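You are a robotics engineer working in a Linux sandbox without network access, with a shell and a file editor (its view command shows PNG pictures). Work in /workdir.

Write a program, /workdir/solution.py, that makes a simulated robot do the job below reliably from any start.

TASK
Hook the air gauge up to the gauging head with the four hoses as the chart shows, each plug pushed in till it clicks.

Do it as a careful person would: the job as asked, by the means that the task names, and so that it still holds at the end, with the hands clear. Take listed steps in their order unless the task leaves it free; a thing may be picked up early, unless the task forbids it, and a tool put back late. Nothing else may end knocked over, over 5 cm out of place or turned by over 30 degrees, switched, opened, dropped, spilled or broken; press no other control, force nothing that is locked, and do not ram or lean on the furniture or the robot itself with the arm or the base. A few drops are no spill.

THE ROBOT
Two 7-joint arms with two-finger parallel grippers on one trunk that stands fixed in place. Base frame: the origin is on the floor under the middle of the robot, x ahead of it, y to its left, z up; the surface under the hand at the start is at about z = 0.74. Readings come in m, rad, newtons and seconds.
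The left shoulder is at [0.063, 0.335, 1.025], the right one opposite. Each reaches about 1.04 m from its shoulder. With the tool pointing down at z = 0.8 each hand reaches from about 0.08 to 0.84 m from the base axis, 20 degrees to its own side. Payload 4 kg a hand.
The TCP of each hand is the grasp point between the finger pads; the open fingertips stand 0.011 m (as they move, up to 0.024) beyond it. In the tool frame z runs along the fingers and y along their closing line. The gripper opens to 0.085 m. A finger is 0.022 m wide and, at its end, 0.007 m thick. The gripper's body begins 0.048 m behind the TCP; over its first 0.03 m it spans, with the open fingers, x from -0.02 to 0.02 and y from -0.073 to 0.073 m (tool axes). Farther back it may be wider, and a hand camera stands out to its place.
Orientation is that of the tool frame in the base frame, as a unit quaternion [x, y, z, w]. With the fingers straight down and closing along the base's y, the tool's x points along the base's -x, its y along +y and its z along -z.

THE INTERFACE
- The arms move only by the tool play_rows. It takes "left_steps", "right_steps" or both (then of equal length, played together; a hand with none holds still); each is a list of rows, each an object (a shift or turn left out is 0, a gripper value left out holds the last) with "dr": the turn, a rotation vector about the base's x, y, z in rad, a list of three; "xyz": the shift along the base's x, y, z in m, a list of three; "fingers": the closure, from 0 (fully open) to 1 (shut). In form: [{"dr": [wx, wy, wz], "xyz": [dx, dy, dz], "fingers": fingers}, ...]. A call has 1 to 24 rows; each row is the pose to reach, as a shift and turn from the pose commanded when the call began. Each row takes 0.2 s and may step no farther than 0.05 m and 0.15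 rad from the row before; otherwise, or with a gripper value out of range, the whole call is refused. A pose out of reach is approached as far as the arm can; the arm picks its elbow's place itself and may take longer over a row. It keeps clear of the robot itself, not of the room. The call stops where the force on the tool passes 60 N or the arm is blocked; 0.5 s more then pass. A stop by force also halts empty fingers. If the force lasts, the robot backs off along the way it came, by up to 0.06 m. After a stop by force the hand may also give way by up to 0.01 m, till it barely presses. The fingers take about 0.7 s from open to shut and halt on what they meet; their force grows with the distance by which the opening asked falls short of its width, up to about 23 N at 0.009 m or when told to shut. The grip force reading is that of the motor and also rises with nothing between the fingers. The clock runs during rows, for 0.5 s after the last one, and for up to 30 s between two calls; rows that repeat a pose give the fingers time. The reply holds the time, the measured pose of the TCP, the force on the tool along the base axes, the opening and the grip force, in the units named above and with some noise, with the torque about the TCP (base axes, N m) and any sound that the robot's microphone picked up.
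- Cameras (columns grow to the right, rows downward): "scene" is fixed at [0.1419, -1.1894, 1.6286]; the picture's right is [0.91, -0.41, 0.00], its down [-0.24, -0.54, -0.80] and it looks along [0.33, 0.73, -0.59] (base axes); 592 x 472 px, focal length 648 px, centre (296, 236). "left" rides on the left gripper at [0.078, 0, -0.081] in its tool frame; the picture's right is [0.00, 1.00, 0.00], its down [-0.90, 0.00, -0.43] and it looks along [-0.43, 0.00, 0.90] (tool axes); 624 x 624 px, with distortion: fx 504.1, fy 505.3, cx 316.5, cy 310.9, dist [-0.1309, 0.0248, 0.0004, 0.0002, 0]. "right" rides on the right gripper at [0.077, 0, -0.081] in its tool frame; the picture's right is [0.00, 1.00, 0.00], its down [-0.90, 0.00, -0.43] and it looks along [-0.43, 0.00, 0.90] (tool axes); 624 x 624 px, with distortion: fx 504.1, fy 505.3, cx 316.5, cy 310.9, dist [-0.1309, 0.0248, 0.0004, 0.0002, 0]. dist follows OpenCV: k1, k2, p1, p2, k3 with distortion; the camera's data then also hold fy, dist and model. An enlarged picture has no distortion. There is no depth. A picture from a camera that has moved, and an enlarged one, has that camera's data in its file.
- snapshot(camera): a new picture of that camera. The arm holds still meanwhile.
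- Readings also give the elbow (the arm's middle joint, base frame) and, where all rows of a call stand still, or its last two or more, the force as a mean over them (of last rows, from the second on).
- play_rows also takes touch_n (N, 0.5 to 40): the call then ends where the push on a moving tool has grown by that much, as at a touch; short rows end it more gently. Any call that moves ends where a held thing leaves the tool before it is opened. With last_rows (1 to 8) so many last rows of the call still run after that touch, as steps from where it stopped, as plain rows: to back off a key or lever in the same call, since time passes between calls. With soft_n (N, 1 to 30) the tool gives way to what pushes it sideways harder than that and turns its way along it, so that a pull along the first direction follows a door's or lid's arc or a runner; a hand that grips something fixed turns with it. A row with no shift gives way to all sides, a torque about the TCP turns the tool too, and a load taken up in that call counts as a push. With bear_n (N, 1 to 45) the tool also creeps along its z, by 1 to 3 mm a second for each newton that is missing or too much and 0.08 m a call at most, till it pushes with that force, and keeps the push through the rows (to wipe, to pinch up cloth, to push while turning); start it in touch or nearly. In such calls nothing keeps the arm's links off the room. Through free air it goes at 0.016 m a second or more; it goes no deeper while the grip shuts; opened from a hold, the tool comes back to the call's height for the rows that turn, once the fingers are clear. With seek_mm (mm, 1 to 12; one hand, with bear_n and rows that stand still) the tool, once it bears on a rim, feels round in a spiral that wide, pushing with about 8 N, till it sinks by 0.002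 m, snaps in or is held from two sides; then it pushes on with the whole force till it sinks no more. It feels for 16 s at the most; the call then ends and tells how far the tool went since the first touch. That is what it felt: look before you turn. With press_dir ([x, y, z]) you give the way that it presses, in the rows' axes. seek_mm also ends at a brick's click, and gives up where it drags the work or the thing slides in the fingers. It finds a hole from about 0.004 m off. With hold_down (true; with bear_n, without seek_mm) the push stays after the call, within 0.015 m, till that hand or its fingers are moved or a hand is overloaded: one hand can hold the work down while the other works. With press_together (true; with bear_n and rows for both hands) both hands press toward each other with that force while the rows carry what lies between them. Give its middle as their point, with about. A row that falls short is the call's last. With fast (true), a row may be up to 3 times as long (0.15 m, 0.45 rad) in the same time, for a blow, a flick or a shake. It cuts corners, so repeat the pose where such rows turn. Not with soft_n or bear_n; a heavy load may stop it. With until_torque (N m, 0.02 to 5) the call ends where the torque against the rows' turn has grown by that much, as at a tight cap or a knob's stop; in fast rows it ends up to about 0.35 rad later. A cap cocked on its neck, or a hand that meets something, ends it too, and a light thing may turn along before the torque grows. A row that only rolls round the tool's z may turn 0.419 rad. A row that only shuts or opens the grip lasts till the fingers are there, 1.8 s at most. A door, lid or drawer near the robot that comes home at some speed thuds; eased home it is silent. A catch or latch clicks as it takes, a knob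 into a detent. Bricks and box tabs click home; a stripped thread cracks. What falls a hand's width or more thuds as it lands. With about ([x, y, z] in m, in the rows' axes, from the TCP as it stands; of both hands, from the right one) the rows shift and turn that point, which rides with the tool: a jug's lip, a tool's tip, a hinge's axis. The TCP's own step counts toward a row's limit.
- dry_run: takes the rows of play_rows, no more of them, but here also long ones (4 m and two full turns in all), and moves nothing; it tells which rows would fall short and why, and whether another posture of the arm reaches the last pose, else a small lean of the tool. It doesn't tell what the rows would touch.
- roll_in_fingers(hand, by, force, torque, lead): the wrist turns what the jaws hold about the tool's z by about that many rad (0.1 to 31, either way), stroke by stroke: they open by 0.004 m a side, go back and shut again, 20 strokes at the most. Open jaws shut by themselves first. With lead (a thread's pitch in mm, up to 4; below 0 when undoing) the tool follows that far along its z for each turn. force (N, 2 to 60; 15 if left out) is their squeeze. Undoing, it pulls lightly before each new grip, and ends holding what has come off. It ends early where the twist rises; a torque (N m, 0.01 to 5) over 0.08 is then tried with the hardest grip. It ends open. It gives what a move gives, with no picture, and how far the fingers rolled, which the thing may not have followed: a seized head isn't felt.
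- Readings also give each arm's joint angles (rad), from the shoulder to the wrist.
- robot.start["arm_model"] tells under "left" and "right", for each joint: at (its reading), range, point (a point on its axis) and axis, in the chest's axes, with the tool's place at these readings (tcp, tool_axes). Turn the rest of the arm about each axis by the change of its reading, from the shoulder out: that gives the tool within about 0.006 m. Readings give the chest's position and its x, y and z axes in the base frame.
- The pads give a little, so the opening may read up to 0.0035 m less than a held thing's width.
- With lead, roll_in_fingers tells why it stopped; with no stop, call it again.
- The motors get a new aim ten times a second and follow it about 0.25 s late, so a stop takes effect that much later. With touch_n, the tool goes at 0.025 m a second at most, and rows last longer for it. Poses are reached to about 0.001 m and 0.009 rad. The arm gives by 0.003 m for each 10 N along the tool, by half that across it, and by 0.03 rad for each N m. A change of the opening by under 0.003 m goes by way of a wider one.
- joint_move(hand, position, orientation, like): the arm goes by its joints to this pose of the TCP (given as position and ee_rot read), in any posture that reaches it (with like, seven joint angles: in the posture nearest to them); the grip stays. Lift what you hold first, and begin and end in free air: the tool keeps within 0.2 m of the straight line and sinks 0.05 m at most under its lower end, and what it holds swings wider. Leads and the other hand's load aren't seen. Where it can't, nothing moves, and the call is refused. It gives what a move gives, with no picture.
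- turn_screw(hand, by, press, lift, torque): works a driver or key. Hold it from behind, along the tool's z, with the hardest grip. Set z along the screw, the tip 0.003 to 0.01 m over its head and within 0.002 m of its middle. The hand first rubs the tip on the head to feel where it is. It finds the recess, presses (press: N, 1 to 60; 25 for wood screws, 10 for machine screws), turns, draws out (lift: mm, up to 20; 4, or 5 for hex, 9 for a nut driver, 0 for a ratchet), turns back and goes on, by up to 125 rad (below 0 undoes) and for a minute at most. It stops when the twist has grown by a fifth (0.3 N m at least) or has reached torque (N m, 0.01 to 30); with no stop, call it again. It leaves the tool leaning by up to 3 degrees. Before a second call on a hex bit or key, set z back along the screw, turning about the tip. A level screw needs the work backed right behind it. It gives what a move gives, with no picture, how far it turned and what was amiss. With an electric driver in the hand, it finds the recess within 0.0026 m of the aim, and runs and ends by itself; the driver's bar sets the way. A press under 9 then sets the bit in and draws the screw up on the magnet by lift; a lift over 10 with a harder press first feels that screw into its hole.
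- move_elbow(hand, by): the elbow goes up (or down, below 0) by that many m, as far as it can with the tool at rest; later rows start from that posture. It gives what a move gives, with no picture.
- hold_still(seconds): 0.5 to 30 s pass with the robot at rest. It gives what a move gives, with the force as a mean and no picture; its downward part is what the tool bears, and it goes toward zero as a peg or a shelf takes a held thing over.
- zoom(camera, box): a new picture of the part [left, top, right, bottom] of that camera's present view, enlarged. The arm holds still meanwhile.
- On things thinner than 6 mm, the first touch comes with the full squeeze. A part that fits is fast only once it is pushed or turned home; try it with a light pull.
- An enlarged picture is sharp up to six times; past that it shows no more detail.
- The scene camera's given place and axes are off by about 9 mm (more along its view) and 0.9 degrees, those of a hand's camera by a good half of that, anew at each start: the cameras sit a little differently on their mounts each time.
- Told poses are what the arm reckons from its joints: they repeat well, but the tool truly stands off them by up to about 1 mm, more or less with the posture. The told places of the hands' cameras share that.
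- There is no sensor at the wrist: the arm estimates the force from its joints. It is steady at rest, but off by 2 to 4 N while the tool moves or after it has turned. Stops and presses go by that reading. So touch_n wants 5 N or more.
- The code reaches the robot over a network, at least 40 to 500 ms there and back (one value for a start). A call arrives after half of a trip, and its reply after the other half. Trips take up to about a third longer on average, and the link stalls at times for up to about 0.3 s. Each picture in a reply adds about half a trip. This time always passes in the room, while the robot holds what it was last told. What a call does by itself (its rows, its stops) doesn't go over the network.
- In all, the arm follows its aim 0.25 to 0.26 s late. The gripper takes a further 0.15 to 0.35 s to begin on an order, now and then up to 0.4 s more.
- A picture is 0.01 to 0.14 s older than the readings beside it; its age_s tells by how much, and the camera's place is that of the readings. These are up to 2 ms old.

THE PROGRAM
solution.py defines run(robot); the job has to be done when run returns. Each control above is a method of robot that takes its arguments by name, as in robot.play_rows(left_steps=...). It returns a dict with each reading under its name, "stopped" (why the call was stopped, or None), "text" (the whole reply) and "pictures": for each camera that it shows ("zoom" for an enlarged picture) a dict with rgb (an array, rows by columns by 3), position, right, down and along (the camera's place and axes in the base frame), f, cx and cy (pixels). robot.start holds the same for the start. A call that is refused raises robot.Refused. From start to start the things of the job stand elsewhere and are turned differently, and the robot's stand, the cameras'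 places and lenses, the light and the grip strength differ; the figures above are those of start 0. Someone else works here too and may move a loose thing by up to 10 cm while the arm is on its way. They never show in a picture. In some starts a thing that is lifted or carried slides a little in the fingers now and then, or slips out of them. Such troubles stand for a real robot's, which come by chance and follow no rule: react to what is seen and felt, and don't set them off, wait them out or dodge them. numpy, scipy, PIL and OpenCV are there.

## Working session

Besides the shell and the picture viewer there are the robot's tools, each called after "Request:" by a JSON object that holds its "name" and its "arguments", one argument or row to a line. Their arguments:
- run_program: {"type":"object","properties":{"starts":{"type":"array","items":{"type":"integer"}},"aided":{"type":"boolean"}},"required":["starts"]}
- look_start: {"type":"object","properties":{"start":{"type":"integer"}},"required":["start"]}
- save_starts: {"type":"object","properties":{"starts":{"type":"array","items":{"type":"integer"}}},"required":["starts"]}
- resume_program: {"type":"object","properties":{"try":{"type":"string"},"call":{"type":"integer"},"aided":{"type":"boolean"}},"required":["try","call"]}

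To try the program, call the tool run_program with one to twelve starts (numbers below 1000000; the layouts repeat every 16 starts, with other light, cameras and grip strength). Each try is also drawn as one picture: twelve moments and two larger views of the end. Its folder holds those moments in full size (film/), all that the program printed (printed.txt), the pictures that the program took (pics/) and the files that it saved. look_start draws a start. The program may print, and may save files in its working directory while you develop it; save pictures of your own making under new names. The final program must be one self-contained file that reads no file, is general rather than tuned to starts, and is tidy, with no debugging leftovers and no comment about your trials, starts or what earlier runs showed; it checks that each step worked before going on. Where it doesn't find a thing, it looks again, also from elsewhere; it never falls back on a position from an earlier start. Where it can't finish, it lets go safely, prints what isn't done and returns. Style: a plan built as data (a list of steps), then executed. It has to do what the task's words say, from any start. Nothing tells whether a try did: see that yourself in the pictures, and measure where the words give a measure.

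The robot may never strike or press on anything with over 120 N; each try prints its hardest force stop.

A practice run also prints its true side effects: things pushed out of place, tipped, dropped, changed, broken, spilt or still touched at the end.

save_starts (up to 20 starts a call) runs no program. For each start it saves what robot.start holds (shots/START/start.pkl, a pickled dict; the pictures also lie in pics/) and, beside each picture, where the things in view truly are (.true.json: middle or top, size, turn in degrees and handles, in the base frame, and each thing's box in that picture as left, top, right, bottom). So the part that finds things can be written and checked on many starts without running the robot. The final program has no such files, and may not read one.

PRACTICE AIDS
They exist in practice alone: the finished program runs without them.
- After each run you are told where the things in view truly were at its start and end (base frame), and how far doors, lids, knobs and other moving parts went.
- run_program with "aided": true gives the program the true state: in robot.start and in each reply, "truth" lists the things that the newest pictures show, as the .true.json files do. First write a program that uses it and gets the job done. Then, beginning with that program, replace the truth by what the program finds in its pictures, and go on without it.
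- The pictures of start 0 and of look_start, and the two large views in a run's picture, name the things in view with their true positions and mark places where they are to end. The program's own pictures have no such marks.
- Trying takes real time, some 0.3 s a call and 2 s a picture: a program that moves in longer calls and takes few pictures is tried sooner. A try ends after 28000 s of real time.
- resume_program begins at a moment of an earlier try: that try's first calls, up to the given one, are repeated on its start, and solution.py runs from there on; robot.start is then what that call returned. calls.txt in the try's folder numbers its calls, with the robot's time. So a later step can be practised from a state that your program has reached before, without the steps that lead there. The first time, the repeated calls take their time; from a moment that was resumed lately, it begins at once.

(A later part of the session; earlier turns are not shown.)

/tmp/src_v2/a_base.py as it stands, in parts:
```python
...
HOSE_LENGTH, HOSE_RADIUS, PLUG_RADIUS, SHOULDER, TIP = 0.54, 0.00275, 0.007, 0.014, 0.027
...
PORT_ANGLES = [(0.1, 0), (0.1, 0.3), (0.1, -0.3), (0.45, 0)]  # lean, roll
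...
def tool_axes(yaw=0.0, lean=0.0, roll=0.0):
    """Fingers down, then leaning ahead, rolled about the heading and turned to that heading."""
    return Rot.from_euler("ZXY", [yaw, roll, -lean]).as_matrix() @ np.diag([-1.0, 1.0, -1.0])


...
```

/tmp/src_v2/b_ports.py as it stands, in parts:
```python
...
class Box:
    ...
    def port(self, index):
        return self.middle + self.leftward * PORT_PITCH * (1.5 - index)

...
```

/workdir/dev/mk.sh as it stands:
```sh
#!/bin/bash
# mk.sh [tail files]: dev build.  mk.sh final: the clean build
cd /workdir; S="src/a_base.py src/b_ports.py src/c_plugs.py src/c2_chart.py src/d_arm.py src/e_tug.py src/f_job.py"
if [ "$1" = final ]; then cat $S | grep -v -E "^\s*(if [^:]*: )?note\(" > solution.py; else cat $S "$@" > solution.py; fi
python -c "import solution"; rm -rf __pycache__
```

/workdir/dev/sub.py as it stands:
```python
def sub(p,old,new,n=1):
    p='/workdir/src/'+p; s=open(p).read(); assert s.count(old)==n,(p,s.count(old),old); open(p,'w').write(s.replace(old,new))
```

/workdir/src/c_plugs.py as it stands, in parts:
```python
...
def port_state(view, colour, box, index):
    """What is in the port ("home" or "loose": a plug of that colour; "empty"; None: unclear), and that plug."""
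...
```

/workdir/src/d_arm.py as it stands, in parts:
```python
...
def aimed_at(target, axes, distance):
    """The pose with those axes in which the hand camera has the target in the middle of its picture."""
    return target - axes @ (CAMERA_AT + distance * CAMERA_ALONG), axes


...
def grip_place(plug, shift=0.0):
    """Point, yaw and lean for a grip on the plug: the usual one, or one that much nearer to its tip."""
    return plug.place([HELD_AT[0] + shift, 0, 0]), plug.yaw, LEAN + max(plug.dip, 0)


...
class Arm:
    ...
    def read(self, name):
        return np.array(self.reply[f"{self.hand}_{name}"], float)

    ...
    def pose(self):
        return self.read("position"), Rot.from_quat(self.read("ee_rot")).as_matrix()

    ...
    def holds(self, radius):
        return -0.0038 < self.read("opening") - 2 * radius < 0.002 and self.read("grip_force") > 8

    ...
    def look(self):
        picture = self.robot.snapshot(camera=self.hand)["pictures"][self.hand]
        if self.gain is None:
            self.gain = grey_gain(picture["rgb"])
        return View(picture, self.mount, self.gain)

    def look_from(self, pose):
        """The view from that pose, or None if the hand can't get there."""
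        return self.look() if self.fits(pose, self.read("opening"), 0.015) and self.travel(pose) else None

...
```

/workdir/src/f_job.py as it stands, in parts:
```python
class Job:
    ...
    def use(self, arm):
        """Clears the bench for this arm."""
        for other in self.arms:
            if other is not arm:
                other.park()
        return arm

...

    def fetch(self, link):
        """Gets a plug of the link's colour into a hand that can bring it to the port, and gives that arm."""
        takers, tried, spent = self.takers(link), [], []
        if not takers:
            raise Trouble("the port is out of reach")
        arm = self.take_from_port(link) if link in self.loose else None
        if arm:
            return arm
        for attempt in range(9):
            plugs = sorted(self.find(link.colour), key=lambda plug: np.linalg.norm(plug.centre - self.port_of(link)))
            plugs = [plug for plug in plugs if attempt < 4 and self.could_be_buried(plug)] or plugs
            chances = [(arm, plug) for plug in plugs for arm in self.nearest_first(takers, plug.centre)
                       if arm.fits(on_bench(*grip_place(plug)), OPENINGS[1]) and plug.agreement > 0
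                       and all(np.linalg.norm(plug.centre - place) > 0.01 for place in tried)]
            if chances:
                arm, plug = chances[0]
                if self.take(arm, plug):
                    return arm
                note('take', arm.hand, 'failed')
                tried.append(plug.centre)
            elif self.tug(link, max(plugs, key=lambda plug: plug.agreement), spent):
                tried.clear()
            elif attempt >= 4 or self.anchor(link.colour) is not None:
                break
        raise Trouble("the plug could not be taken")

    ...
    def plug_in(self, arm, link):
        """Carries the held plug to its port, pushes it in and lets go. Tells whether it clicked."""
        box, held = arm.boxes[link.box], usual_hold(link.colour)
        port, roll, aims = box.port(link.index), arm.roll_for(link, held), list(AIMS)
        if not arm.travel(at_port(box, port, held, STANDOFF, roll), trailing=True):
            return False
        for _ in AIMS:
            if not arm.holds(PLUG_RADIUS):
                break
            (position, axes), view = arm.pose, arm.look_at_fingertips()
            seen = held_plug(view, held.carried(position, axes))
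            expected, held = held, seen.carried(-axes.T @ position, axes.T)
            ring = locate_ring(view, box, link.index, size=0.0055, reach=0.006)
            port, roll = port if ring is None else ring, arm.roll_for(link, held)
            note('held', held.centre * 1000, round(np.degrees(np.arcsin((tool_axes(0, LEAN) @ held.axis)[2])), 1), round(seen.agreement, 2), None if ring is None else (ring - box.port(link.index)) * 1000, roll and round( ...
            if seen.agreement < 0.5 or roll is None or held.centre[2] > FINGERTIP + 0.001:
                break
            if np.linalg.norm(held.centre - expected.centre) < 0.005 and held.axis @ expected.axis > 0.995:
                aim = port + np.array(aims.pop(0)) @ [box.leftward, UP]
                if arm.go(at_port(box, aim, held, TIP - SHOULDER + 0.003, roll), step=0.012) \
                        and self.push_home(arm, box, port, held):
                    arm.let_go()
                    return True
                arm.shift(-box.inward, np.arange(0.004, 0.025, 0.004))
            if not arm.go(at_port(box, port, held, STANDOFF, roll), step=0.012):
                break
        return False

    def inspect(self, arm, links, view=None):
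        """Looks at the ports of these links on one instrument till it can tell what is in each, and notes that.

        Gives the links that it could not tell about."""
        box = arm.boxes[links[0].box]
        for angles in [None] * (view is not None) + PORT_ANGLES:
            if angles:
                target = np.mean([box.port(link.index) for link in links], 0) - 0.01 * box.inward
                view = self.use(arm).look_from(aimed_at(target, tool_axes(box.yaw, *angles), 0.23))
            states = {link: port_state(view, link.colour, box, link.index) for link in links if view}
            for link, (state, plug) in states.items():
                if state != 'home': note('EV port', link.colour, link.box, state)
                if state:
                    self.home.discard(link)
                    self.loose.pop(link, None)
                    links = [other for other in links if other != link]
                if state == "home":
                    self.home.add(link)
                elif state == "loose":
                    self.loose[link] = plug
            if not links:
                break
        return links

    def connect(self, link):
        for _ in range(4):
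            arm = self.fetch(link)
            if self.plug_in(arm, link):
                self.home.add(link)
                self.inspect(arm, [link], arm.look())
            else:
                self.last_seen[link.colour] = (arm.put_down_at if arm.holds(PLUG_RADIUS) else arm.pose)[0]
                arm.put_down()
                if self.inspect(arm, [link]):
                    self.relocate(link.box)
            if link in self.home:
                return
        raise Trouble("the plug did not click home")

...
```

Request:
{"name": "run_program", "arguments": {
  "starts": [40,36,33,38,39,41],
  "aided": true
}}

```text
start 40: the program ran to its end; ended at 892 s after 511 calls; force stops 0; side effects: none; picture: runs/016_start40/film.png
truly, at the start (base frame, m): red hose middle [0.359, -0.271, 0.743]; red plug middle [0.496, -0.212, 0.747], turned -77.0 degrees; red plug middle [0.509, -0.277, 0.747], turned -81.0 degrees; blue hose middle [0.326, 0.517, 0.743]; blue plug middle [0.475, 0.501, 0.747], turned -108.0 degrees; blue plug middle [0.456, 0.441, 0.747], turned -108.0 degrees; yellow hose middle [0.324, 0.293, 0.743]; yellow plug middle [0.468, 0.335, 0.747], turned -86.0 degrees; yellow plug middle [0.472, 0.272, 0.747], turned -86.0 degrees; green hose middle [0.506, -0.335, 0.744]; green plug middle [0.649, -0.374, 0.747], turned -114.0 degrees; green plug middle [0.631, -0.413, 0.747], turned -114.0 degrees; air gauge middle [0.606, 0.169, 0.9], turned -84.0 degrees; gauging head middle [0.596, -0.072, 0.816], turned -85.0 degrees
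truly, at the end (base frame, m): red hose middle [0.412, 0.057, 0.773]; red plug middle [0.516, -0.103, 0.78], turned -87.0 degrees; red plug middle [0.516, 0.236, 0.78], turned -84.0 degrees; blue hose middle [0.389, 0.081, 0.761]; blue plug middle [0.52, 0.186, 0.78], turned -84.0 degrees; yellow hose middle [0.422, -0.001, 0.765]; yellow plug middle [0.52, -0.153, 0.78], turned -86.0 degrees; yellow plug middle [0.526, 0.136, 0.779], turned -84.0 degrees; green hose middle [0.391, 0.021, 0.763]; green plug middle [0.53, 0.086, 0.78], turned -83.0 degrees
Could not plug the yellow hose into port D of the head: the plug did not click home.
All eight plugs are home.

start 36: the program ran to its end; ended at 769 s after 464 calls; force stops 0; side effects: none; picture: runs/016_start36/film.png
truly, at the start (base frame, m): red hose middle [0.322, -0.166, 0.742]; red plug middle [0.469, -0.191, 0.747], turned -112.0 degrees; red plug middle [0.445, -0.251, 0.747], turned -112.0 degrees; blue hose middle [0.573, 0.38, 0.743]; blue plug middle [0.717, 0.421, 0.747], turned -86.0 degrees; blue plug middle [0.721, 0.357, 0.747], turned -86.0 degrees; yellow hose middle [0.357, 0.325, 0.743]; yellow plug middle [0.498, 0.275, 0.747], turned -122.0 degrees; yellow plug middle [0.464, 0.22, 0.747], turned -122.0 degrees; green hose middle [0.368, -0.299, 0.743]; green plug middle [0.517, -0.303, 0.747], turned -104.0 degrees; green plug middle [0.502, -0.365, 0.747], turned -104.0 degrees; gauging head middle [0.626, -0.122, 0.816], turned -97.0 degrees; air gauge middle [0.66, 0.126, 0.9], turned -97.0 degrees
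truly, at the end (base frame, m): red hose middle [0.47, 0.041, 0.769]; red plug middle [0.54, -0.136, 0.78], turned -98.0 degrees; red plug middle [0.587, 0.21, 0.78], turned -95.0 degrees; blue hose middle [0.442, 0.073, 0.77]; blue plug middle [0.554, -0.037, 0.781], turned -97.0 degrees; blue plug middle [0.581, 0.16, 0.78], turned -97.0 degrees; yellow hose middle [0.459, -0.019, 0.763]; yellow plug middle [0.535, -0.185, 0.78], turned -98.0 degrees; yellow plug middle [0.574, 0.111, 0.78], turned -96.0 degrees; green hose middle [0.428, 0.003, 0.762]; green plug middle [0.546, -0.086, 0.78], turned -98.0 degrees; green plug middle [0.568, 0.061, 0.78], turned -96.0 degrees
All eight plugs are home.

start 33: the program ran to its end; ended at 867 s after 469 calls; force stops 0; side effects: none; picture: runs/016_start33/film.png
truly, at the start (base frame, m): red hose middle [0.311, -0.173, 0.743]; red plug middle [0.456, -0.208, 0.747], turned -116.0 degrees; red plug middle [0.428, -0.266, 0.747], turned -116.0 degrees; blue hose middle [0.508, 0.345, 0.743]; blue plug middle [0.656, 0.362, 0.747], turned -96.0 degrees; blue plug middle [0.65, 0.298, 0.747], turned -96.0 degrees; yellow hose middle [0.348, 0.251, 0.743]; yellow plug middle [0.496, 0.271, 0.747], turned -94.0 degrees; yellow plug middle [0.491, 0.208, 0.747], turned -94.0 degrees; green hose middle [0.404, -0.435, 0.743]; green plug middle [0.549, -0.396, 0.747], turned -88.0 degrees; green plug middle [0.551, -0.46, 0.747], turned -88.0 degrees; air gauge middle [0.558, 0.07, 0.9], turned -85.0 degrees; gauging head middle [0.58, -0.174, 0.816], turned -88.0 degrees
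truly, at the end (base frame, m): red hose middle [0.39, -0.048, 0.767]; red plug middle [0.499, -0.203, 0.78], turned -88.0 degrees; red plug middle [0.469, 0.137, 0.78], turned -84.0 degrees; blue hose middle [0.359, -0.025, 0.767]; blue plug middle [0.495, -0.103, 0.78], turned -87.0 degrees; blue plug middle [0.473, 0.087, 0.78], turned -84.0 degrees; yellow hose middle [0.388, -0.106, 0.763]; yellow plug middle [0.5, -0.252, 0.78], turned -89.0 degrees; yellow plug middle [0.477, 0.038, 0.78], turned -85.0 degrees; green hose middle [0.357, -0.094, 0.763]; green plug middle [0.496, -0.153, 0.78], turned -88.0 degrees; green plug middle [0.481, -0.012, 0.78], turned -85.0 degrees
All eight plugs are home.

start 38: the program ran to its end; ended at 779 s after 410 calls; force stops 0; side effects: none; picture: runs/016_start38/film.png
truly, at the start (base frame, m): red hose middle [0.536, -0.233, 0.745]; red plug middle [0.663, -0.198, 0.747], turned -66.0 degrees; red plug middle [0.689, -0.257, 0.747], turned -66.0 degrees; blue hose middle [0.489, 0.516, 0.743]; blue plug middle [0.632, 0.559, 0.747], turned -86.0 degrees; blue plug middle [0.637, 0.495, 0.747], turned -86.0 degrees; yellow hose middle [0.509, 0.358, 0.743]; yellow plug middle [0.638, 0.434, 0.747], turned -72.0 degrees; yellow plug middle [0.658, 0.373, 0.747], turned -72.0 degrees; green hose middle [0.342, -0.226, 0.743]; green plug middle [0.49, -0.201, 0.747], turned -93.0 degrees; green plug middle [0.487, -0.265, 0.747], turned -93.0 degrees; air gauge middle [0.575, 0.208, 0.9], turned -86.0 degrees; gauging head middle [0.653, -0.026, 0.816], turned -88.0 degrees
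truly, at the end (base frame, m): red hose middle [0.446, 0.093, 0.766]; red plug middle [0.57, -0.053, 0.78], turned -89.0 degrees; red plug middle [0.486, 0.276, 0.78], turned -84.0 degrees; blue hose middle [0.413, 0.106, 0.766]; blue plug middle [0.568, 0.047, 0.78], turned -88.0 degrees; blue plug middle [0.491, 0.227, 0.78], turned -85.0 degrees; yellow hose middle [0.451, 0.024, 0.758]; yellow plug middle [0.495, 0.177, 0.78], turned -85.0 degrees; yellow plug middle [0.572, -0.102, 0.78], turned -90.0 degrees; green hose middle [0.411, 0.028, 0.761]; green plug middle [0.57, -0.003, 0.78], turned -89.0 degrees; green plug middle [0.499, 0.127, 0.78], turned -85.0 degrees; shell box middle [0.48, -0.825, 0.754], turned -86.0 degrees; air gauge middle [0.575, 0.208, 0.9], turned -86.0 degrees
All eight plugs are home.

start 39: the program ran to its end; ended at 1053 s after 619 calls; force stops 0; side effects: none; picture: runs/016_start39/film.png
truly, at the start (base frame, m): red hose middle [0.523, -0.304, 0.743]; red plug middle [0.667, -0.262, 0.747], turned -86.0 degrees; red plug middle [0.671, -0.326, 0.747], turned -86.0 degrees; blue hose middle [0.444, 0.476, 0.743]; blue plug middle [0.59, 0.444, 0.747], turned -115.0 degrees; blue plug middle [0.564, 0.386, 0.747], turned -114.0 degrees; yellow hose middle [0.673, 0.358, 0.743]; yellow plug middle [0.827, 0.366, 0.747], turned -125.0 degrees; yellow plug middle [0.791, 0.314, 0.747], turned -125.0 degrees; green hose middle [0.521, -0.48, 0.743]; green plug middle [0.644, -0.395, 0.747], turned -68.0 degrees; green plug middle [0.668, -0.454, 0.747], turned -68.0 degrees; air gauge middle [0.649, 0.12, 0.9], turned -84.0 degrees
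truly, at the end (base frame, m): red hose middle [0.499, 0.004, 0.769]; red plug middle [0.626, -0.145, 0.78], turned -88.0 degrees; red plug middle [0.559, 0.186, 0.78], turned -83.0 degrees; blue hose middle [0.473, 0.011, 0.768]; blue plug middle [0.621, -0.046, 0.78], turned -87.0 degrees; blue plug middle [0.564, 0.137, 0.78], turned -85.0 degrees; yellow hose middle [0.487, -0.059, 0.773]; yellow plug middle [0.63, -0.195, 0.78], turned -88.0 degrees; yellow plug middle [0.568, 0.087, 0.78], turned -84.0 degrees; green hose middle [0.472, -0.06, 0.761]; green plug middle [0.623, -0.096, 0.78], turned -87.0 degrees; green plug middle [0.573, 0.037, 0.779], turned -84.0 degrees
Could not plug the blue hose into port A of the head: the plug did not click home.
All eight plugs are home.

start 41: the program ran to its end; ended at 1770 s after 968 calls; force stops 0; side effects: none; picture: runs/016_start41/film.png
truly, at the start (base frame, m): red hose middle [0.304, -0.186, 0.743]; red plug middle [0.43, -0.106, 0.747], turned -70.0 degrees; red plug middle [0.452, -0.166, 0.747], turned -70.0 degrees; blue hose middle [0.496, 0.414, 0.743]; blue plug middle [0.613, 0.507, 0.747], turned -64.0 degrees; blue plug middle [0.641, 0.45, 0.747], turned -64.0 degrees; yellow hose middle [0.316, 0.32, 0.744]; yellow plug middle [0.45, 0.384, 0.747], turned -77.0 degrees; yellow plug middle [0.466, 0.322, 0.747], turned -77.0 degrees; green hose middle [0.48, -0.258, 0.743]; green plug middle [0.629, -0.274, 0.747], turned -109.0 degrees; green plug middle [0.609, -0.335, 0.747], turned -109.0 degrees; air gauge middle [0.628, 0.169, 0.9], turned -90.0 degrees; gauging head middle [0.589, -0.065, 0.816], turned -94.0 degrees; hook-up chart middle [0.799,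 -0.332, 0.873], turned -84.0 degrees
truly, at the end (base frame, m): red hose middle [0.428, 0.083, 0.768]; red plug middle [0.544, 0.243, 0.78], turned -89.0 degrees; blue hose middle [0.358, 0.05, 0.772]; blue plug middle [0.511, 0.016, 0.779], turned -95.0 degrees; blue plug middle [0.462, 0.145, 0.753], turned -59.0 degrees; yellow hose middle [0.413, 0.035, 0.767]; yellow plug middle [0.545, 0.144, 0.78], turned -91.0 degrees; green hose middle [0.408, 0.069, 0.762]; green plug middle [0.545, 0.095, 0.78], turned -93.0 degrees
Could not plug the blue hose into port 2 of the gauge: the plug did not click home.
Could not plug the blue hose into port 2 of the gauge: the plug could not be taken.
Could not plug the blue hose into port 2 of the gauge: the plug could not be taken.
Not done: plug the blue hose into port 2 of the gauge.
```

```bash
cd /workdir; python dev/dig.py runs/016_* | cut -c1-900; for s in 40 39 41; do echo == $s; grep -B4 -E "held.*None$|EV port.*(empty|loose|None)" runs/016_start$s/notes.txt | grep -E "hover|held|FAULT|grip" | cut -c1-150 | head -22; done
```

```text
016_start33 T 860 grip 40 F 19 port n20 ag>=0.03 out -0.2..11.0 | 119:FAULT drop red gauge 5 16; 120:!heard thud; 127:port red gauge empty; 168:tugr2; 215:FAULT half yellow head; 233:port yellow head empty; 281:FAULT drop green head 7 14; 282:!heard thud; 288:port green head empty; 300:gripfail; 303:right failed; 308:tugr0; 391:FAULT half blue gauge; 409:port blue gauge loose; 413:from port 0.014
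016_start36 T 763 grip 35 F 19 port n21 ag>=0.03 out -2.4..7.5 | 91:FAULT drop red head 2 8; 98:port red head empty; 199:FAULT half yellow head; 216:port yellow head empty; 290:FAULT drop green gauge 11 16; 297:port green gauge empty; 304:right failed; 309:tugr0; 345:port green gauge empty; 373:port green gauge loose; 386:from port 0.014; 387:!heard pop
016_start38 T 769 grip 45 F 19 port n18 ag>=0.03 out -2.3..7.5 | 115:FAULT drop yellow head 2 16; 123:port yellow head empty; 130:tugr2; 192:FAULT drop red head 9 16; 199:port red head empty; 206:right failed; 212:tugr0
016_start39 T 1044 grip 40 F 19 port n31 ag>=0.03 out -0.4..7.7 | 86:tugr2; 143:FAULT drop red gauge 18 23; 150:port red gauge empty; 163:tugr2; 247:FAULT drop blue head 14 18; 248:!heard thud; 254:port blue head empty; 279:port blue head empty; 304:port blue head empty; 329:port blue head empty; 345:FAULT drop green head 8 13; 352:port green head empty; 358:tugr2; 446:FAULT drop yellow gauge 13 19; 453:port yellow gauge empty; 520:port blue head empty; 534:tugr14; 540:gripfail; 554:gripfail; 557:left failed; 562:tugr17
016_start40 T 883 grip 32 F 19 port n29 ag>=0.10 out -2.9..6.9 | 88:FAULT drop yellow gauge 4 9; 89:!heard thud; 95:port yellow gauge empty; 135:FAULT drop yellow head 10 18; 142:port yellow head empty; 166:port yellow head empty; 190:port yellow head empty; 214:port yellow head empty; 310:right failed; 316:tugr0; 438:port yellow head empty; 452:left failed; 457:tugr2
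016_start41 T 1761 grip 33 F 19 port n43 ag>=0.03 out -0.7..8.1 | 115:FAULT half red gauge; 132:port red gauge empty; 145:tugr0; 289:FAULT drop green gauge 7 15; 296:port green gauge empty; 301:tugr2; 354:FAULT drop blue gauge 14 16; 355:!heard thud; 362:port blue gauge empty; 386:port blue gauge empty; 411:port blue gauge empty; 436:port blue gauge empty; 466:port blue head empty; 490:port blue head empty; 501:FAULT half blue head; 520:port blue head empty; 526:left failed; 554:port blue gauge empty; 599:port blue gauge empty; 623:port blue gauge empty; 648:port blue gauge empty; 654:left failed; 659:tugr0; 736:hose end (([0.261, 0.062, 0.747]), (2.33)); 744:tug(none); 754:tug(none); 764:tug(none); 775:tug(none); 786:tug(none); 797:tug(none); 806:port blue gauge empty; 887:hose end (([0.258, 0.059, 0.747]), (2.45)); 895:tug(none); 905:tug(none); 915:tug(none); 926:tug(none); 937:tug(non
== 40
[87 165] grip 0.001036438602188161 0.014 31.6
[88 166] EV FAULT drop yellow gauge 4 9
[128 226] hover (([0.4683, 0.3392, 0.748 ]), (0.66), (0.96))
[133 236] grip 0.0012291307104019822 0.014 31.6
[135 239] EV FAULT drop yellow head 10 18
[148 258] hover (([0.5112, 0.0929, 0.7468]), (-0.29), (0.84))
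[153 270] grip 0.0006531195946124502 0.014 32.0
[156 274] held [ 0.246   0.2664 18.3278] -20.5 0.91 [-0.0134  0.1615 -0.1806] None
[172 306] hover (([0.5112, 0.0927, 0.7469]), (-0.32), (0.85))
[177 319] grip 0.0011566301470790075 0.014 32.2
[180 324] held [ 0.906   0.1216 18.7331] -21.1 0.92 [-0.0237  0.2869 -0.3279] None
[196 353] hover (([0.5115, 0.0926, 0.7466]), (-0.34), (0.85))
[201 366] grip 0.0015548854252552813 0.014 32.0
[204 371] held [ 1.4045  0.0264 18.3375] -22.9 0.89 [ 0.0021 -0.0249 -0.502 ] None
== 39
[135 245] hover (([ 0.662 , -0.3214,  0.7483]), (-0.21), (1.0))
[140 256] grip 0.001248384461892682 0.0141 40.0
[143 261] EV FAULT drop red gauge 18 23
[244 427] grip 0.001353849932354656 0.0141 39.9
[247 431] EV FAULT drop blue head 14 18
[261 451] hover (([0.5352, 0.0257, 0.7476]), (-0.64), (0.95))
[266 460] grip 0.0012913364908333502 0.0141 39.5
[269 464] held [ 0.2181  0.534  19.0822] -27.0 0.8 [-0.0008  0.0118  0.1642] None
[286 494] hover (([0.5352, 0.0263, 0.7474]), (-0.67), (0.94))
[291 503] grip 0.0014057806287975927 0.0137 39.7
[294 508] held [ 0.4092  0.4252 19.0462] -28.8 0.72 [-0.0124  0.191  -0.0875] None
[311 537] hover (([0.5357, 0.027 , 0.7474]), (-0.69), (0.95))
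[316 547] grip 0.0011995509854709763 0.0141 39.7
[319 552] held [ 0.3607  0.4986 19.1842] -27.6 0.76 [-0.0052  0.0801  0.0069] None
[338 589] hover (([ 0.6424, -0.3941,  0.748 ]), (0.39), (0.98))
[343 599] grip 0.0012416057872765007 0.0141 39.6
[345 602] EV FAULT drop green head 8 13
[438 749] hover (([0.7894, 0.315 , 0.7479]), (-0.6), (0.97))
[443 760] grip 0.0012619494430252676 0.0141 39.5
[446 764] EV FAULT drop yellow gauge 13 19
== 41
[115 226] grip 0.000849522566940375 0.014 32.4
[115 226] EV FAULT half red gauge
[119 232] held [-3.071   0.9352 20.4242] 0.2 0.84 [-0.     -0.0548 -0.2792] 0.15
[282 522] hover (([ 0.4676, -0.284 ,  0.7483]), (-0.72), (0.99))
[287 533] grip 0.0006619494430252226 0.014 32.7
[289 536] EV FAULT drop green gauge 7 15
[351 655] grip 0.0010481418795595943 0.014 32.9
[354 660] EV FAULT drop blue gauge 14 16
[368 681] hover (([0.5248, 0.1884, 0.7519]), (-0.42), (0.97))
[373 692] grip 0.0006888567138343404 0.014 32.6
[376 696] held [-12.2713  -0.194   26.9699] -30.8 0.48 [0.     0.1031 0.0917] 0.25
[392 726] hover (([0.5289, 0.1875, 0.7531]), (-0.44), (0.95))
[397 737] grip 0.0013320687626272587 0.014 32.2
[401 742] held [-10.0835   0.0277  28.2742] -29.8 0.49 [0.0001 0.1638 0.0195] 0.2
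[417 772] hover (([0.5304, 0.1866, 0.7523]), (-0.44), (0.96))
[422 782] grip 0.0016452199209613383 0.014 32.8
[426 788] held [-9.3847 -0.38   27.6727] -30.0 0.47 [0.0001 0.2006 0.1693] 0.25
[448 829] hover (([0.5299, 0.1871, 0.7528]), (-0.43), (0.96))
[453 840] grip 0.0012258065526632445 0.014 32.5
[456 844] held [-11.1257  -0.1638  30.4901] -28.8 0.52 [ 0.0156  0.2194 -0.0373] 0.0
[472 873] hover (([0.5332, 0.1863, 0.7476]), (-0.03), (0.97))
[477 884] grip 0.001253367243917669 0.014 33.1
```

```bash
cd /workdir; python - <<'E'
exec(open('/workdir/dev/sub.py').read())
sub('d_arm.py','LEAN + max(plug.dip, 0)','LEAN - (plug.dip if plug.dip > 0.1 else 0)')
sub('f_job.py','''                self.last_seen[link.colour] = (arm.put_down_at if arm.holds(PLUG_RADIUS) else arm.pose)[0]
''','''                if not arm.holds(PLUG_RADIUS):
                    self.last_seen[link.colour] = arm.pose[0]
''')
sub('f_job.py','''        for _ in range(4):
            arm = self.fetch(link)
''','''        for attempt in range(5):
            arm = self.fetch(link, tried=[self.last_seen[link.colour]] if attempt in (2, 4) else [])
''')
sub('f_job.py','''    def fetch(self, link):
        """Gets a plug of the link's colour into a hand that can bring it to the port, and gives that arm."""
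        takers, tried, spent = self.takers(link), [], []
''','''    def fetch(self, link, tried):
        """Gets a plug of the link's colour into a hand that can bring it to the port, and gives that arm.

        tried: places where taking a plug as it lies has not worked."""
        takers, spent = self.takers(link), []
''')
E
dev/mk.sh dev/faults.py;  awk -F'[][ ]' '($2>=340 && $2<=392)' runs/016_start36/notes.txt | cut -c1-170; awk -F'[][ ]' '($2>=200 && $2<=236)' runs/016_start33/notes.txt | cut -c1-170;  python dev/pk.py /tmp/a.png 4 400 016_start36:339,345,366,373 016_start41:368,654,659,744 016_start33:233,409 016_start39:261,534
```

```text
[345 577] port green gauge 3 0.0073 -0.0003 -0.0 0.03
[345 577] EV port green gauge empty
[348 581] find right (0.38, 0.12, 0, 0.1) [(([ 0.516, -0.007,  0.751]), (0.48), (0.84))]
[352 587] hover (([ 0.5188, -0.0052,  0.7469]), (0.48), (0.92))
[357 598] grip 0.000971723215153375 0.0136 34.8
[360 602] held [-0.6024  0.085  20.0206] -24.9 0.73 [-0.0021 -0.0171 -0.3741] 0.0
[362 604] held [ 0.0045  0.3393 19.7196] -25.3 0.82 None 0.0
[364 609] enter 0.0073 [-4.5 -1.4  1.6] False
[365 610] press 8 0.0068 [-6.8 -0.5  0.2] None
[366 611] press 12 0.0067 [-7.1  0.5  0.2] None
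[367 612] press 15 0.0055 [-11.3  -0.7   1.2] None
[368 614] press 17 0.0022 [-8.4  1.5 -0.1] snap
[368 614] push snap
[373 620] port green gauge 3 0.0032 0.0004 0.0007 0.98
[373 620] EV port green gauge loose
[386 644] EV from port 0.014
[387 646] !heard pop
[389 648] held [-3.7866  0.6806 19.6941] 0.3 0.85 [0.051  0.4265 0.315 ] 0.0
[391 652] enter 0.0057 [-3.6  0.4 -0.7] False
[392 654] press 8 0.0051 [-5.5  0.8 -0.6] None
[204 392] port yellow gauge 2 0.0013 0.0 0.0002 0.86
[204 392] STEP plug the yellow hose into port D of the head
[206 395] find left (0.38, 0.12, 0, 0.1) [(([0.481, 0.265, 0.747]), (0.54), (0.94))]
[210 402] hover (([0.4798, 0.2652, 0.748 ]), (0.53), (0.97))
[215 413] grip 0.0011292198359510452 0.014 39.6
[215 413] EV FAULT half yellow head
[220 420] held [-2.5576  0.3925 21.1647] 0.2 0.83 [-0.0078  0.1882 -0.326 ] -0.1
[233 443] port yellow head 3 0.0063 -0.0004 0.0 0.08
[233 443] EV port yellow head empty
```

View /tmp/a.png

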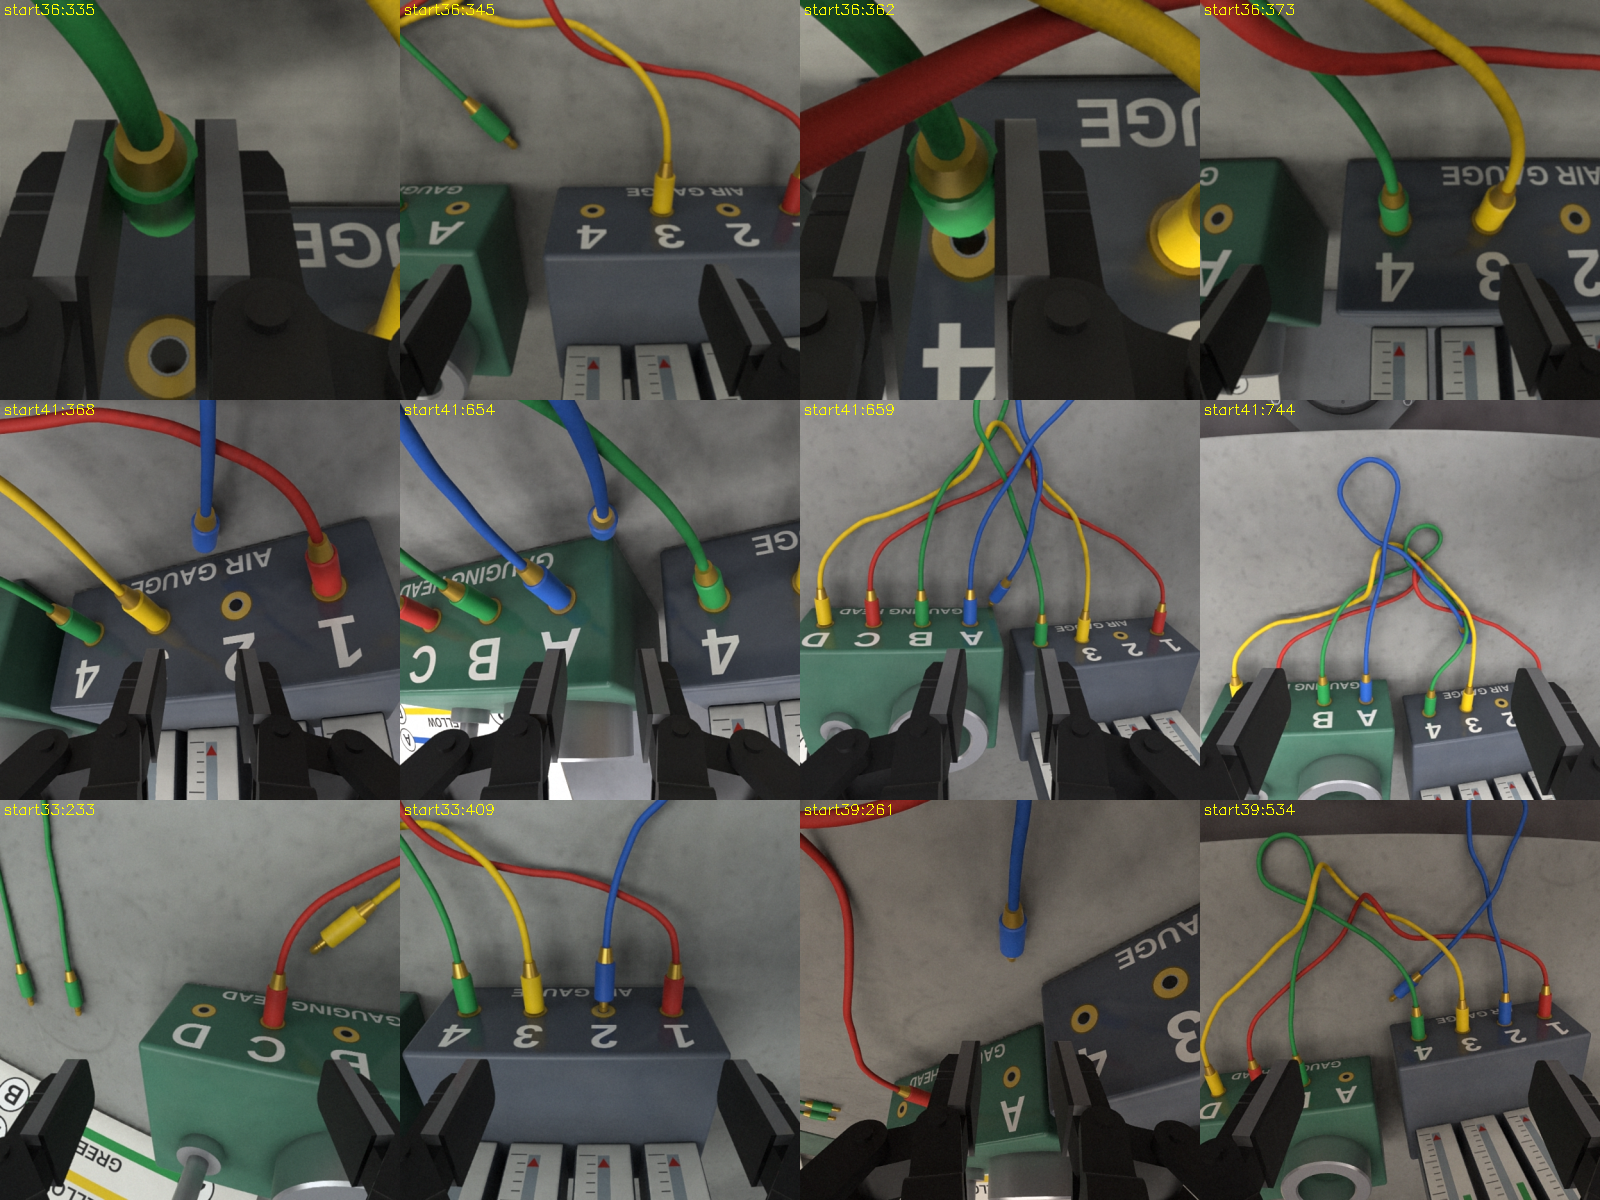

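```bash
cd /workdir; python - <<'E'
exec(open('/workdir/dev/sub.py').read())
sub('f_job.py','''    def inspect(self, arm, links, view=None):''','''    def inspect(self, arm, links):''')
sub('f_job.py','''        for angles in [None] * (view is not None) + PORT_ANGLES:
            if angles:
                target = np.mean([box.port(link.index) for link in links], 0) - 0.01 * box.inward
                view = self.use(arm).look_from(aimed_at(target, tool_axes(box.yaw, *angles), 0.23))
''','''        for angles in PORT_ANGLES:
            target = np.mean([box.port(link.index) for link in links], 0) - 0.01 * box.inward
            view = self.use(arm).look_from(aimed_at(target, tool_axes(box.yaw, *angles), 0.23))
''')
sub('f_job.py','''                self.inspect(arm, [link], arm.look())
''','''                if port_state(arm.look(), link.colour, arm.boxes[link.box], link.index)[0] != "home":
                    self.inspect(arm, [link])
''')
E
dev/mk.sh dev/faults.py; rm -f runs/010_*/log.pkl runs/009_*/log.pkl.bak
```

```text
(no output)
```

Request:
{"name": "run_program", "arguments": {
  "starts": [41,40,39,42,43,44],
  "aided": true
}}

```text
start 41: the program ran to its end; ended at 1062 s after 574 calls; force stops 0; side effects: none; picture: runs/017_start41/film.png
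truly, at the start (base frame, m): red hose middle [0.304, -0.186, 0.743]; red plug middle [0.43, -0.106, 0.747], turned -70.0 degrees; red plug middle [0.452, -0.166, 0.747], turned -70.0 degrees; blue hose middle [0.496, 0.414, 0.743]; blue plug middle [0.613, 0.507, 0.747], turned -64.0 degrees; blue plug middle [0.641, 0.45, 0.747], turned -64.0 degrees; yellow hose middle [0.316, 0.32, 0.744]; yellow plug middle [0.45, 0.384, 0.747], turned -77.0 degrees; yellow plug middle [0.466, 0.322, 0.747], turned -77.0 degrees; green hose middle [0.48, -0.258, 0.743]; green plug middle [0.629, -0.274, 0.747], turned -109.0 degrees; green plug middle [0.609, -0.335, 0.747], turned -109.0 degrees; air gauge middle [0.628, 0.169, 0.9], turned -90.0 degrees; gauging head middle [0.589, -0.065, 0.816], turned -94.0 degrees; hook-up chart middle [0.799, -0.332, 0.873], turned -84.0 degrees
truly, at the end (base frame, m): red hose middle [0.406, 0.089, 0.757]; red plug middle [0.544, 0.244, 0.78], turned -89.0 degrees; blue hose middle [0.404, 0.121, 0.762]; blue plug middle [0.512, 0.016, 0.78], turned -95.0 degrees; blue plug middle [0.545, 0.194, 0.78], turned -90.0 degrees; yellow hose middle [0.419, 0.015, 0.763]; yellow plug middle [0.545, 0.143, 0.78], turned -89.0 degrees; green hose middle [0.396, 0.049, 0.761]; green plug middle [0.545, 0.094, 0.78], turned -90.0 degrees
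All eight plugs are home.

start 40: the program ran to its end; ended at 1860 s after 1095 calls; force stops 0; side effects: none; picture: runs/017_start40/film.png
truly, at the start (base frame, m): red hose middle [0.359, -0.271, 0.743]; red plug middle [0.496, -0.212, 0.747], turned -77.0 degrees; red plug middle [0.509, -0.277, 0.747], turned -81.0 degrees; blue hose middle [0.326, 0.517, 0.743]; blue plug middle [0.475, 0.501, 0.747], turned -108.0 degrees; blue plug middle [0.456, 0.441, 0.747], turned -108.0 degrees; yellow hose middle [0.324, 0.293, 0.743]; yellow plug middle [0.468, 0.335, 0.747], turned -86.0 degrees; yellow plug middle [0.472, 0.272, 0.747], turned -86.0 degrees; green hose middle [0.506, -0.335, 0.744]; green plug middle [0.649, -0.374, 0.747], turned -114.0 degrees; green plug middle [0.631, -0.413, 0.747], turned -114.0 degrees; air gauge middle [0.606, 0.169, 0.9], turned -84.0 degrees; gauging head middle [0.596, -0.072, 0.816], turned -85.0 degrees
truly, at the end (base frame, m): red hose middle [0.322, -0.144, 0.752]; red plug middle [0.516, -0.104, 0.78], turned -85.0 degrees; red plug middle [0.383, -0.146, 0.747], turned -52.0 degrees; blue hose middle [0.392, 0.091, 0.76]; blue plug middle [0.52, 0.186, 0.78], turned -84.0 degrees; yellow hose middle [0.414, -0.011, 0.769]; yellow plug middle [0.526, 0.136, 0.78], turned -83.0 degrees; green hose middle [0.395, -0.141, 0.769]; green plug middle [0.505, -0.07, 0.753], turned -28.0 degrees; green plug middle [0.511, -0.054, 0.779], turned -86.0 degrees
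Could not plug the red hose into port 1 of the gauge: the plug could not be taken.
Could not plug the green hose into port 4 of the gauge: the plug could not be taken.
Could not plug the red hose into port 1 of the gauge: the plug could not be taken.
Could not plug the green hose into port 4 of the gauge: the plug could not be taken.
Could not plug the red hose into port 1 of the gauge: the plug could not be taken.
Could not plug the green hose into port 4 of the gauge: the plug could not be taken.
Not done: plug the red hose into port 1 of the gauge; plug the green hose into port 4 of the gauge.

start 39: the program ran to its end; ended at 4604 s after 2971 calls; force stops 0; side effects: ag yellow hose b on the floor; picture: runs/017_start39/film.png
truly, at the start (base frame, m): red hose middle [0.523, -0.304, 0.743]; red plug middle [0.667, -0.262, 0.747], turned -86.0 degrees; red plug middle [0.671, -0.326, 0.747], turned -86.0 degrees; blue hose middle [0.444, 0.476, 0.743]; blue plug middle [0.59, 0.444, 0.747], turned -115.0 degrees; blue plug middle [0.564, 0.386, 0.747], turned -114.0 degrees; yellow hose middle [0.673, 0.358, 0.743]; yellow plug middle [0.827, 0.366, 0.747], turned -125.0 degrees; yellow plug middle [0.791, 0.314, 0.747], turned -125.0 degrees; green hose middle [0.521, -0.48, 0.743]; green plug middle [0.644, -0.395, 0.747], turned -68.0 degrees; green plug middle [0.668, -0.454, 0.747], turned -68.0 degrees; air gauge middle [0.649, 0.12, 0.9], turned -84.0 degrees
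truly, at the end (base frame, m): red hose middle [0.502, 0.041, 0.765]; red plug middle [0.626, -0.145, 0.78], turned -88.0 degrees; red plug middle [0.55, 0.228, 0.779], turned -97.0 degrees; blue hose middle [0.417, 0.021, 0.739]; blue plug middle [0.619, -0.046, 0.78], turned -86.0 degrees; blue plug middle [0.448, 0.133, 0.751], turned -37.0 degrees; yellow plug middle [0.187, 0.079, 0.054], turned 77.0 degrees; green hose middle [0.463, -0.037, 0.764]; green plug middle [0.624, -0.096, 0.78], turned -87.0 degrees; green plug middle [0.528, 0.08, 0.779], turned -97.0 degrees
Could not plug the yellow hose into port 3 of the gauge: the plug could not be taken.
Could not plug the yellow hose into port D of the head: the plug could not be taken.
Could not plug the yellow hose into port 3 of the gauge: the plug could not be taken.
Could not plug the yellow hose into port D of the head: the plug could not be taken.
Could not plug the yellow hose into port 3 of the gauge: the plug could not be taken.
Could not plug the yellow hose into port D of the head: the plug could not be taken.
Not done: plug the yellow hose into port 3 of the gauge; plug the yellow hose into port D of the head.

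start 42: the program ran to its end; ended at 762 s after 440 calls; force stops 0; side effects: none; picture: runs/017_start42/film.png
truly, at the start (base frame, m): red hose middle [0.306, -0.311, 0.743]; red plug middle [0.439, -0.243, 0.747], turned -75.0 degrees; red plug middle [0.455, -0.304, 0.747], turned -75.0 degrees; blue hose middle [0.444, 0.345, 0.743]; blue plug middle [0.596, 0.344, 0.747], turned -74.0 degrees; yellow hose middle [0.294, 0.177, 0.743]; yellow plug middle [0.405, 0.277, 0.747], turned -60.0 degrees; yellow plug middle [0.437, 0.221, 0.747], turned -60.0 degrees; green hose middle [0.441, -0.554, 0.743]; green plug middle [0.566, -0.472, 0.747], turned -69.0 degrees; green plug middle [0.589, -0.531, 0.747], turned -69.0 degrees; air gauge middle [0.577, 0.08, 0.9], turned -82.0 degrees; gauging head middle [0.588, -0.171, 0.816], turned -92.0 degrees
truly, at the end (base frame, m): red hose middle [0.401, -0.035, 0.766]; red plug middle [0.485, 0.142, 0.78], turned -80.0 degrees; blue hose middle [0.376, -0.012, 0.767]; blue plug middle [0.509, -0.093, 0.78], turned -93.0 degrees; blue plug middle [0.491, 0.093, 0.78], turned -82.0 degrees; yellow hose middle [0.384, -0.09, 0.771]; yellow plug middle [0.498, 0.044, 0.78], turned -82.0 degrees; green hose middle [0.373, -0.096, 0.788]; green plug middle [0.504, -0.006, 0.78], turned -82.0 degrees
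All eight plugs are home.

start 43: the program ran to its end; ended at 1163 s after 623 calls; force stops 0; side effects: none; picture: runs/017_start43/film.png
truly, at the start (base frame, m): red hose middle [0.377, -0.18, 0.743]; red plug middle [0.526, -0.197, 0.747], turned -109.0 degrees; red plug middle [0.505, -0.257, 0.747], turned -109.0 degrees; blue hose middle [0.598, 0.428, 0.743]; blue plug middle [0.745, 0.402, 0.747], turned -112.0 degrees; blue plug middle [0.721, 0.343, 0.747], turned -112.0 degrees; yellow hose middle [0.502, 0.178, 0.743]; yellow plug middle [0.613, 0.279, 0.747], turned -60.0 degrees; yellow plug middle [0.645, 0.224, 0.747], turned -60.0 degrees; green hose middle [0.568, -0.407, 0.743]; green plug middle [0.718, -0.408, 0.747], turned -103.0 degrees; green plug middle [0.704, -0.471, 0.747], turned -103.0 degrees; gauging head middle [0.671, -0.167, 0.816], turned -89.0 degrees; air gauge middle [0.651, 0.062, 0.9], turned -92.0 degrees
truly, at the end (base frame, m): red hose middle [0.487, -0.03, 0.769]; red plug middle [0.588, -0.193, 0.78], turned -90.0 degrees; red plug middle [0.572, 0.14, 0.78], turned -91.0 degrees; blue hose middle [0.451, -0.011, 0.772]; blue plug middle [0.587, -0.093, 0.78], turned -90.0 degrees; blue plug middle [0.569, 0.09, 0.78], turned -92.0 degrees; yellow hose middle [0.493, -0.069, 0.78]; yellow plug middle [0.566, 0.041, 0.78], turned -93.0 degrees; yellow plug middle [0.59, -0.243, 0.78], turned 90.0 degrees; green hose middle [0.447, -0.089, 0.765]; green plug middle [0.589, -0.143, 0.78], turned -90.0 degrees; green plug middle [0.565, -0.01, 0.78], turned -91.0 degrees
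All eight plugs are home.

start 44: the program ran to its end; ended at 797 s after 469 calls; force stops 0; side effects: none; picture: runs/017_start44/film.png
truly, at the start (base frame, m): red hose middle [0.309, -0.249, 0.742]; red plug middle [0.453, -0.208, 0.747], turned -87.0 degrees; red plug middle [0.456, -0.272, 0.747], turned -87.0 degrees; blue hose middle [0.534, 0.369, 0.743]; blue plug middle [0.683, 0.386, 0.747], turned -96.0 degrees; blue plug middle [0.677, 0.323, 0.747], turned -96.0 degrees; yellow hose middle [0.442, 0.292, 0.743]; yellow plug middle [0.591, 0.313, 0.747], turned -94.0 degrees; yellow plug middle [0.586, 0.249, 0.747], turned -94.0 degrees; green hose middle [0.525, -0.511, 0.743]; green plug middle [0.647, -0.424, 0.747], turned -67.0 degrees; green plug middle [0.672, -0.483, 0.747], turned -67.0 degrees; gauging head middle [0.675, -0.168, 0.816], turned -89.0 degrees; air gauge middle [0.687, 0.079, 0.9], turned -90.0 degrees
truly, at the end (base frame, m): red hose middle [0.498, -0.029, 0.77]; red plug middle [0.592, -0.193, 0.78], turned -90.0 degrees; red plug middle [0.604, 0.153, 0.78], turned -88.0 degrees; blue hose middle [0.472, 0.004, 0.77]; blue plug middle [0.592, -0.094, 0.78], turned -89.0 degrees; blue plug middle [0.603, 0.104, 0.78], turned -90.0 degrees; yellow hose middle [0.487, -0.081, 0.771]; yellow plug middle [0.593, -0.243, 0.78], turned -91.0 degrees; yellow plug middle [0.604, 0.054, 0.78], turned -90.0 degrees; green hose middle [0.465, -0.081, 0.781]; green plug middle [0.593, -0.144, 0.78], turned -89.0 degrees; green plug middle [0.604, 0.003, 0.78], turned -89.0 degrees
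All eight plugs are home.
```

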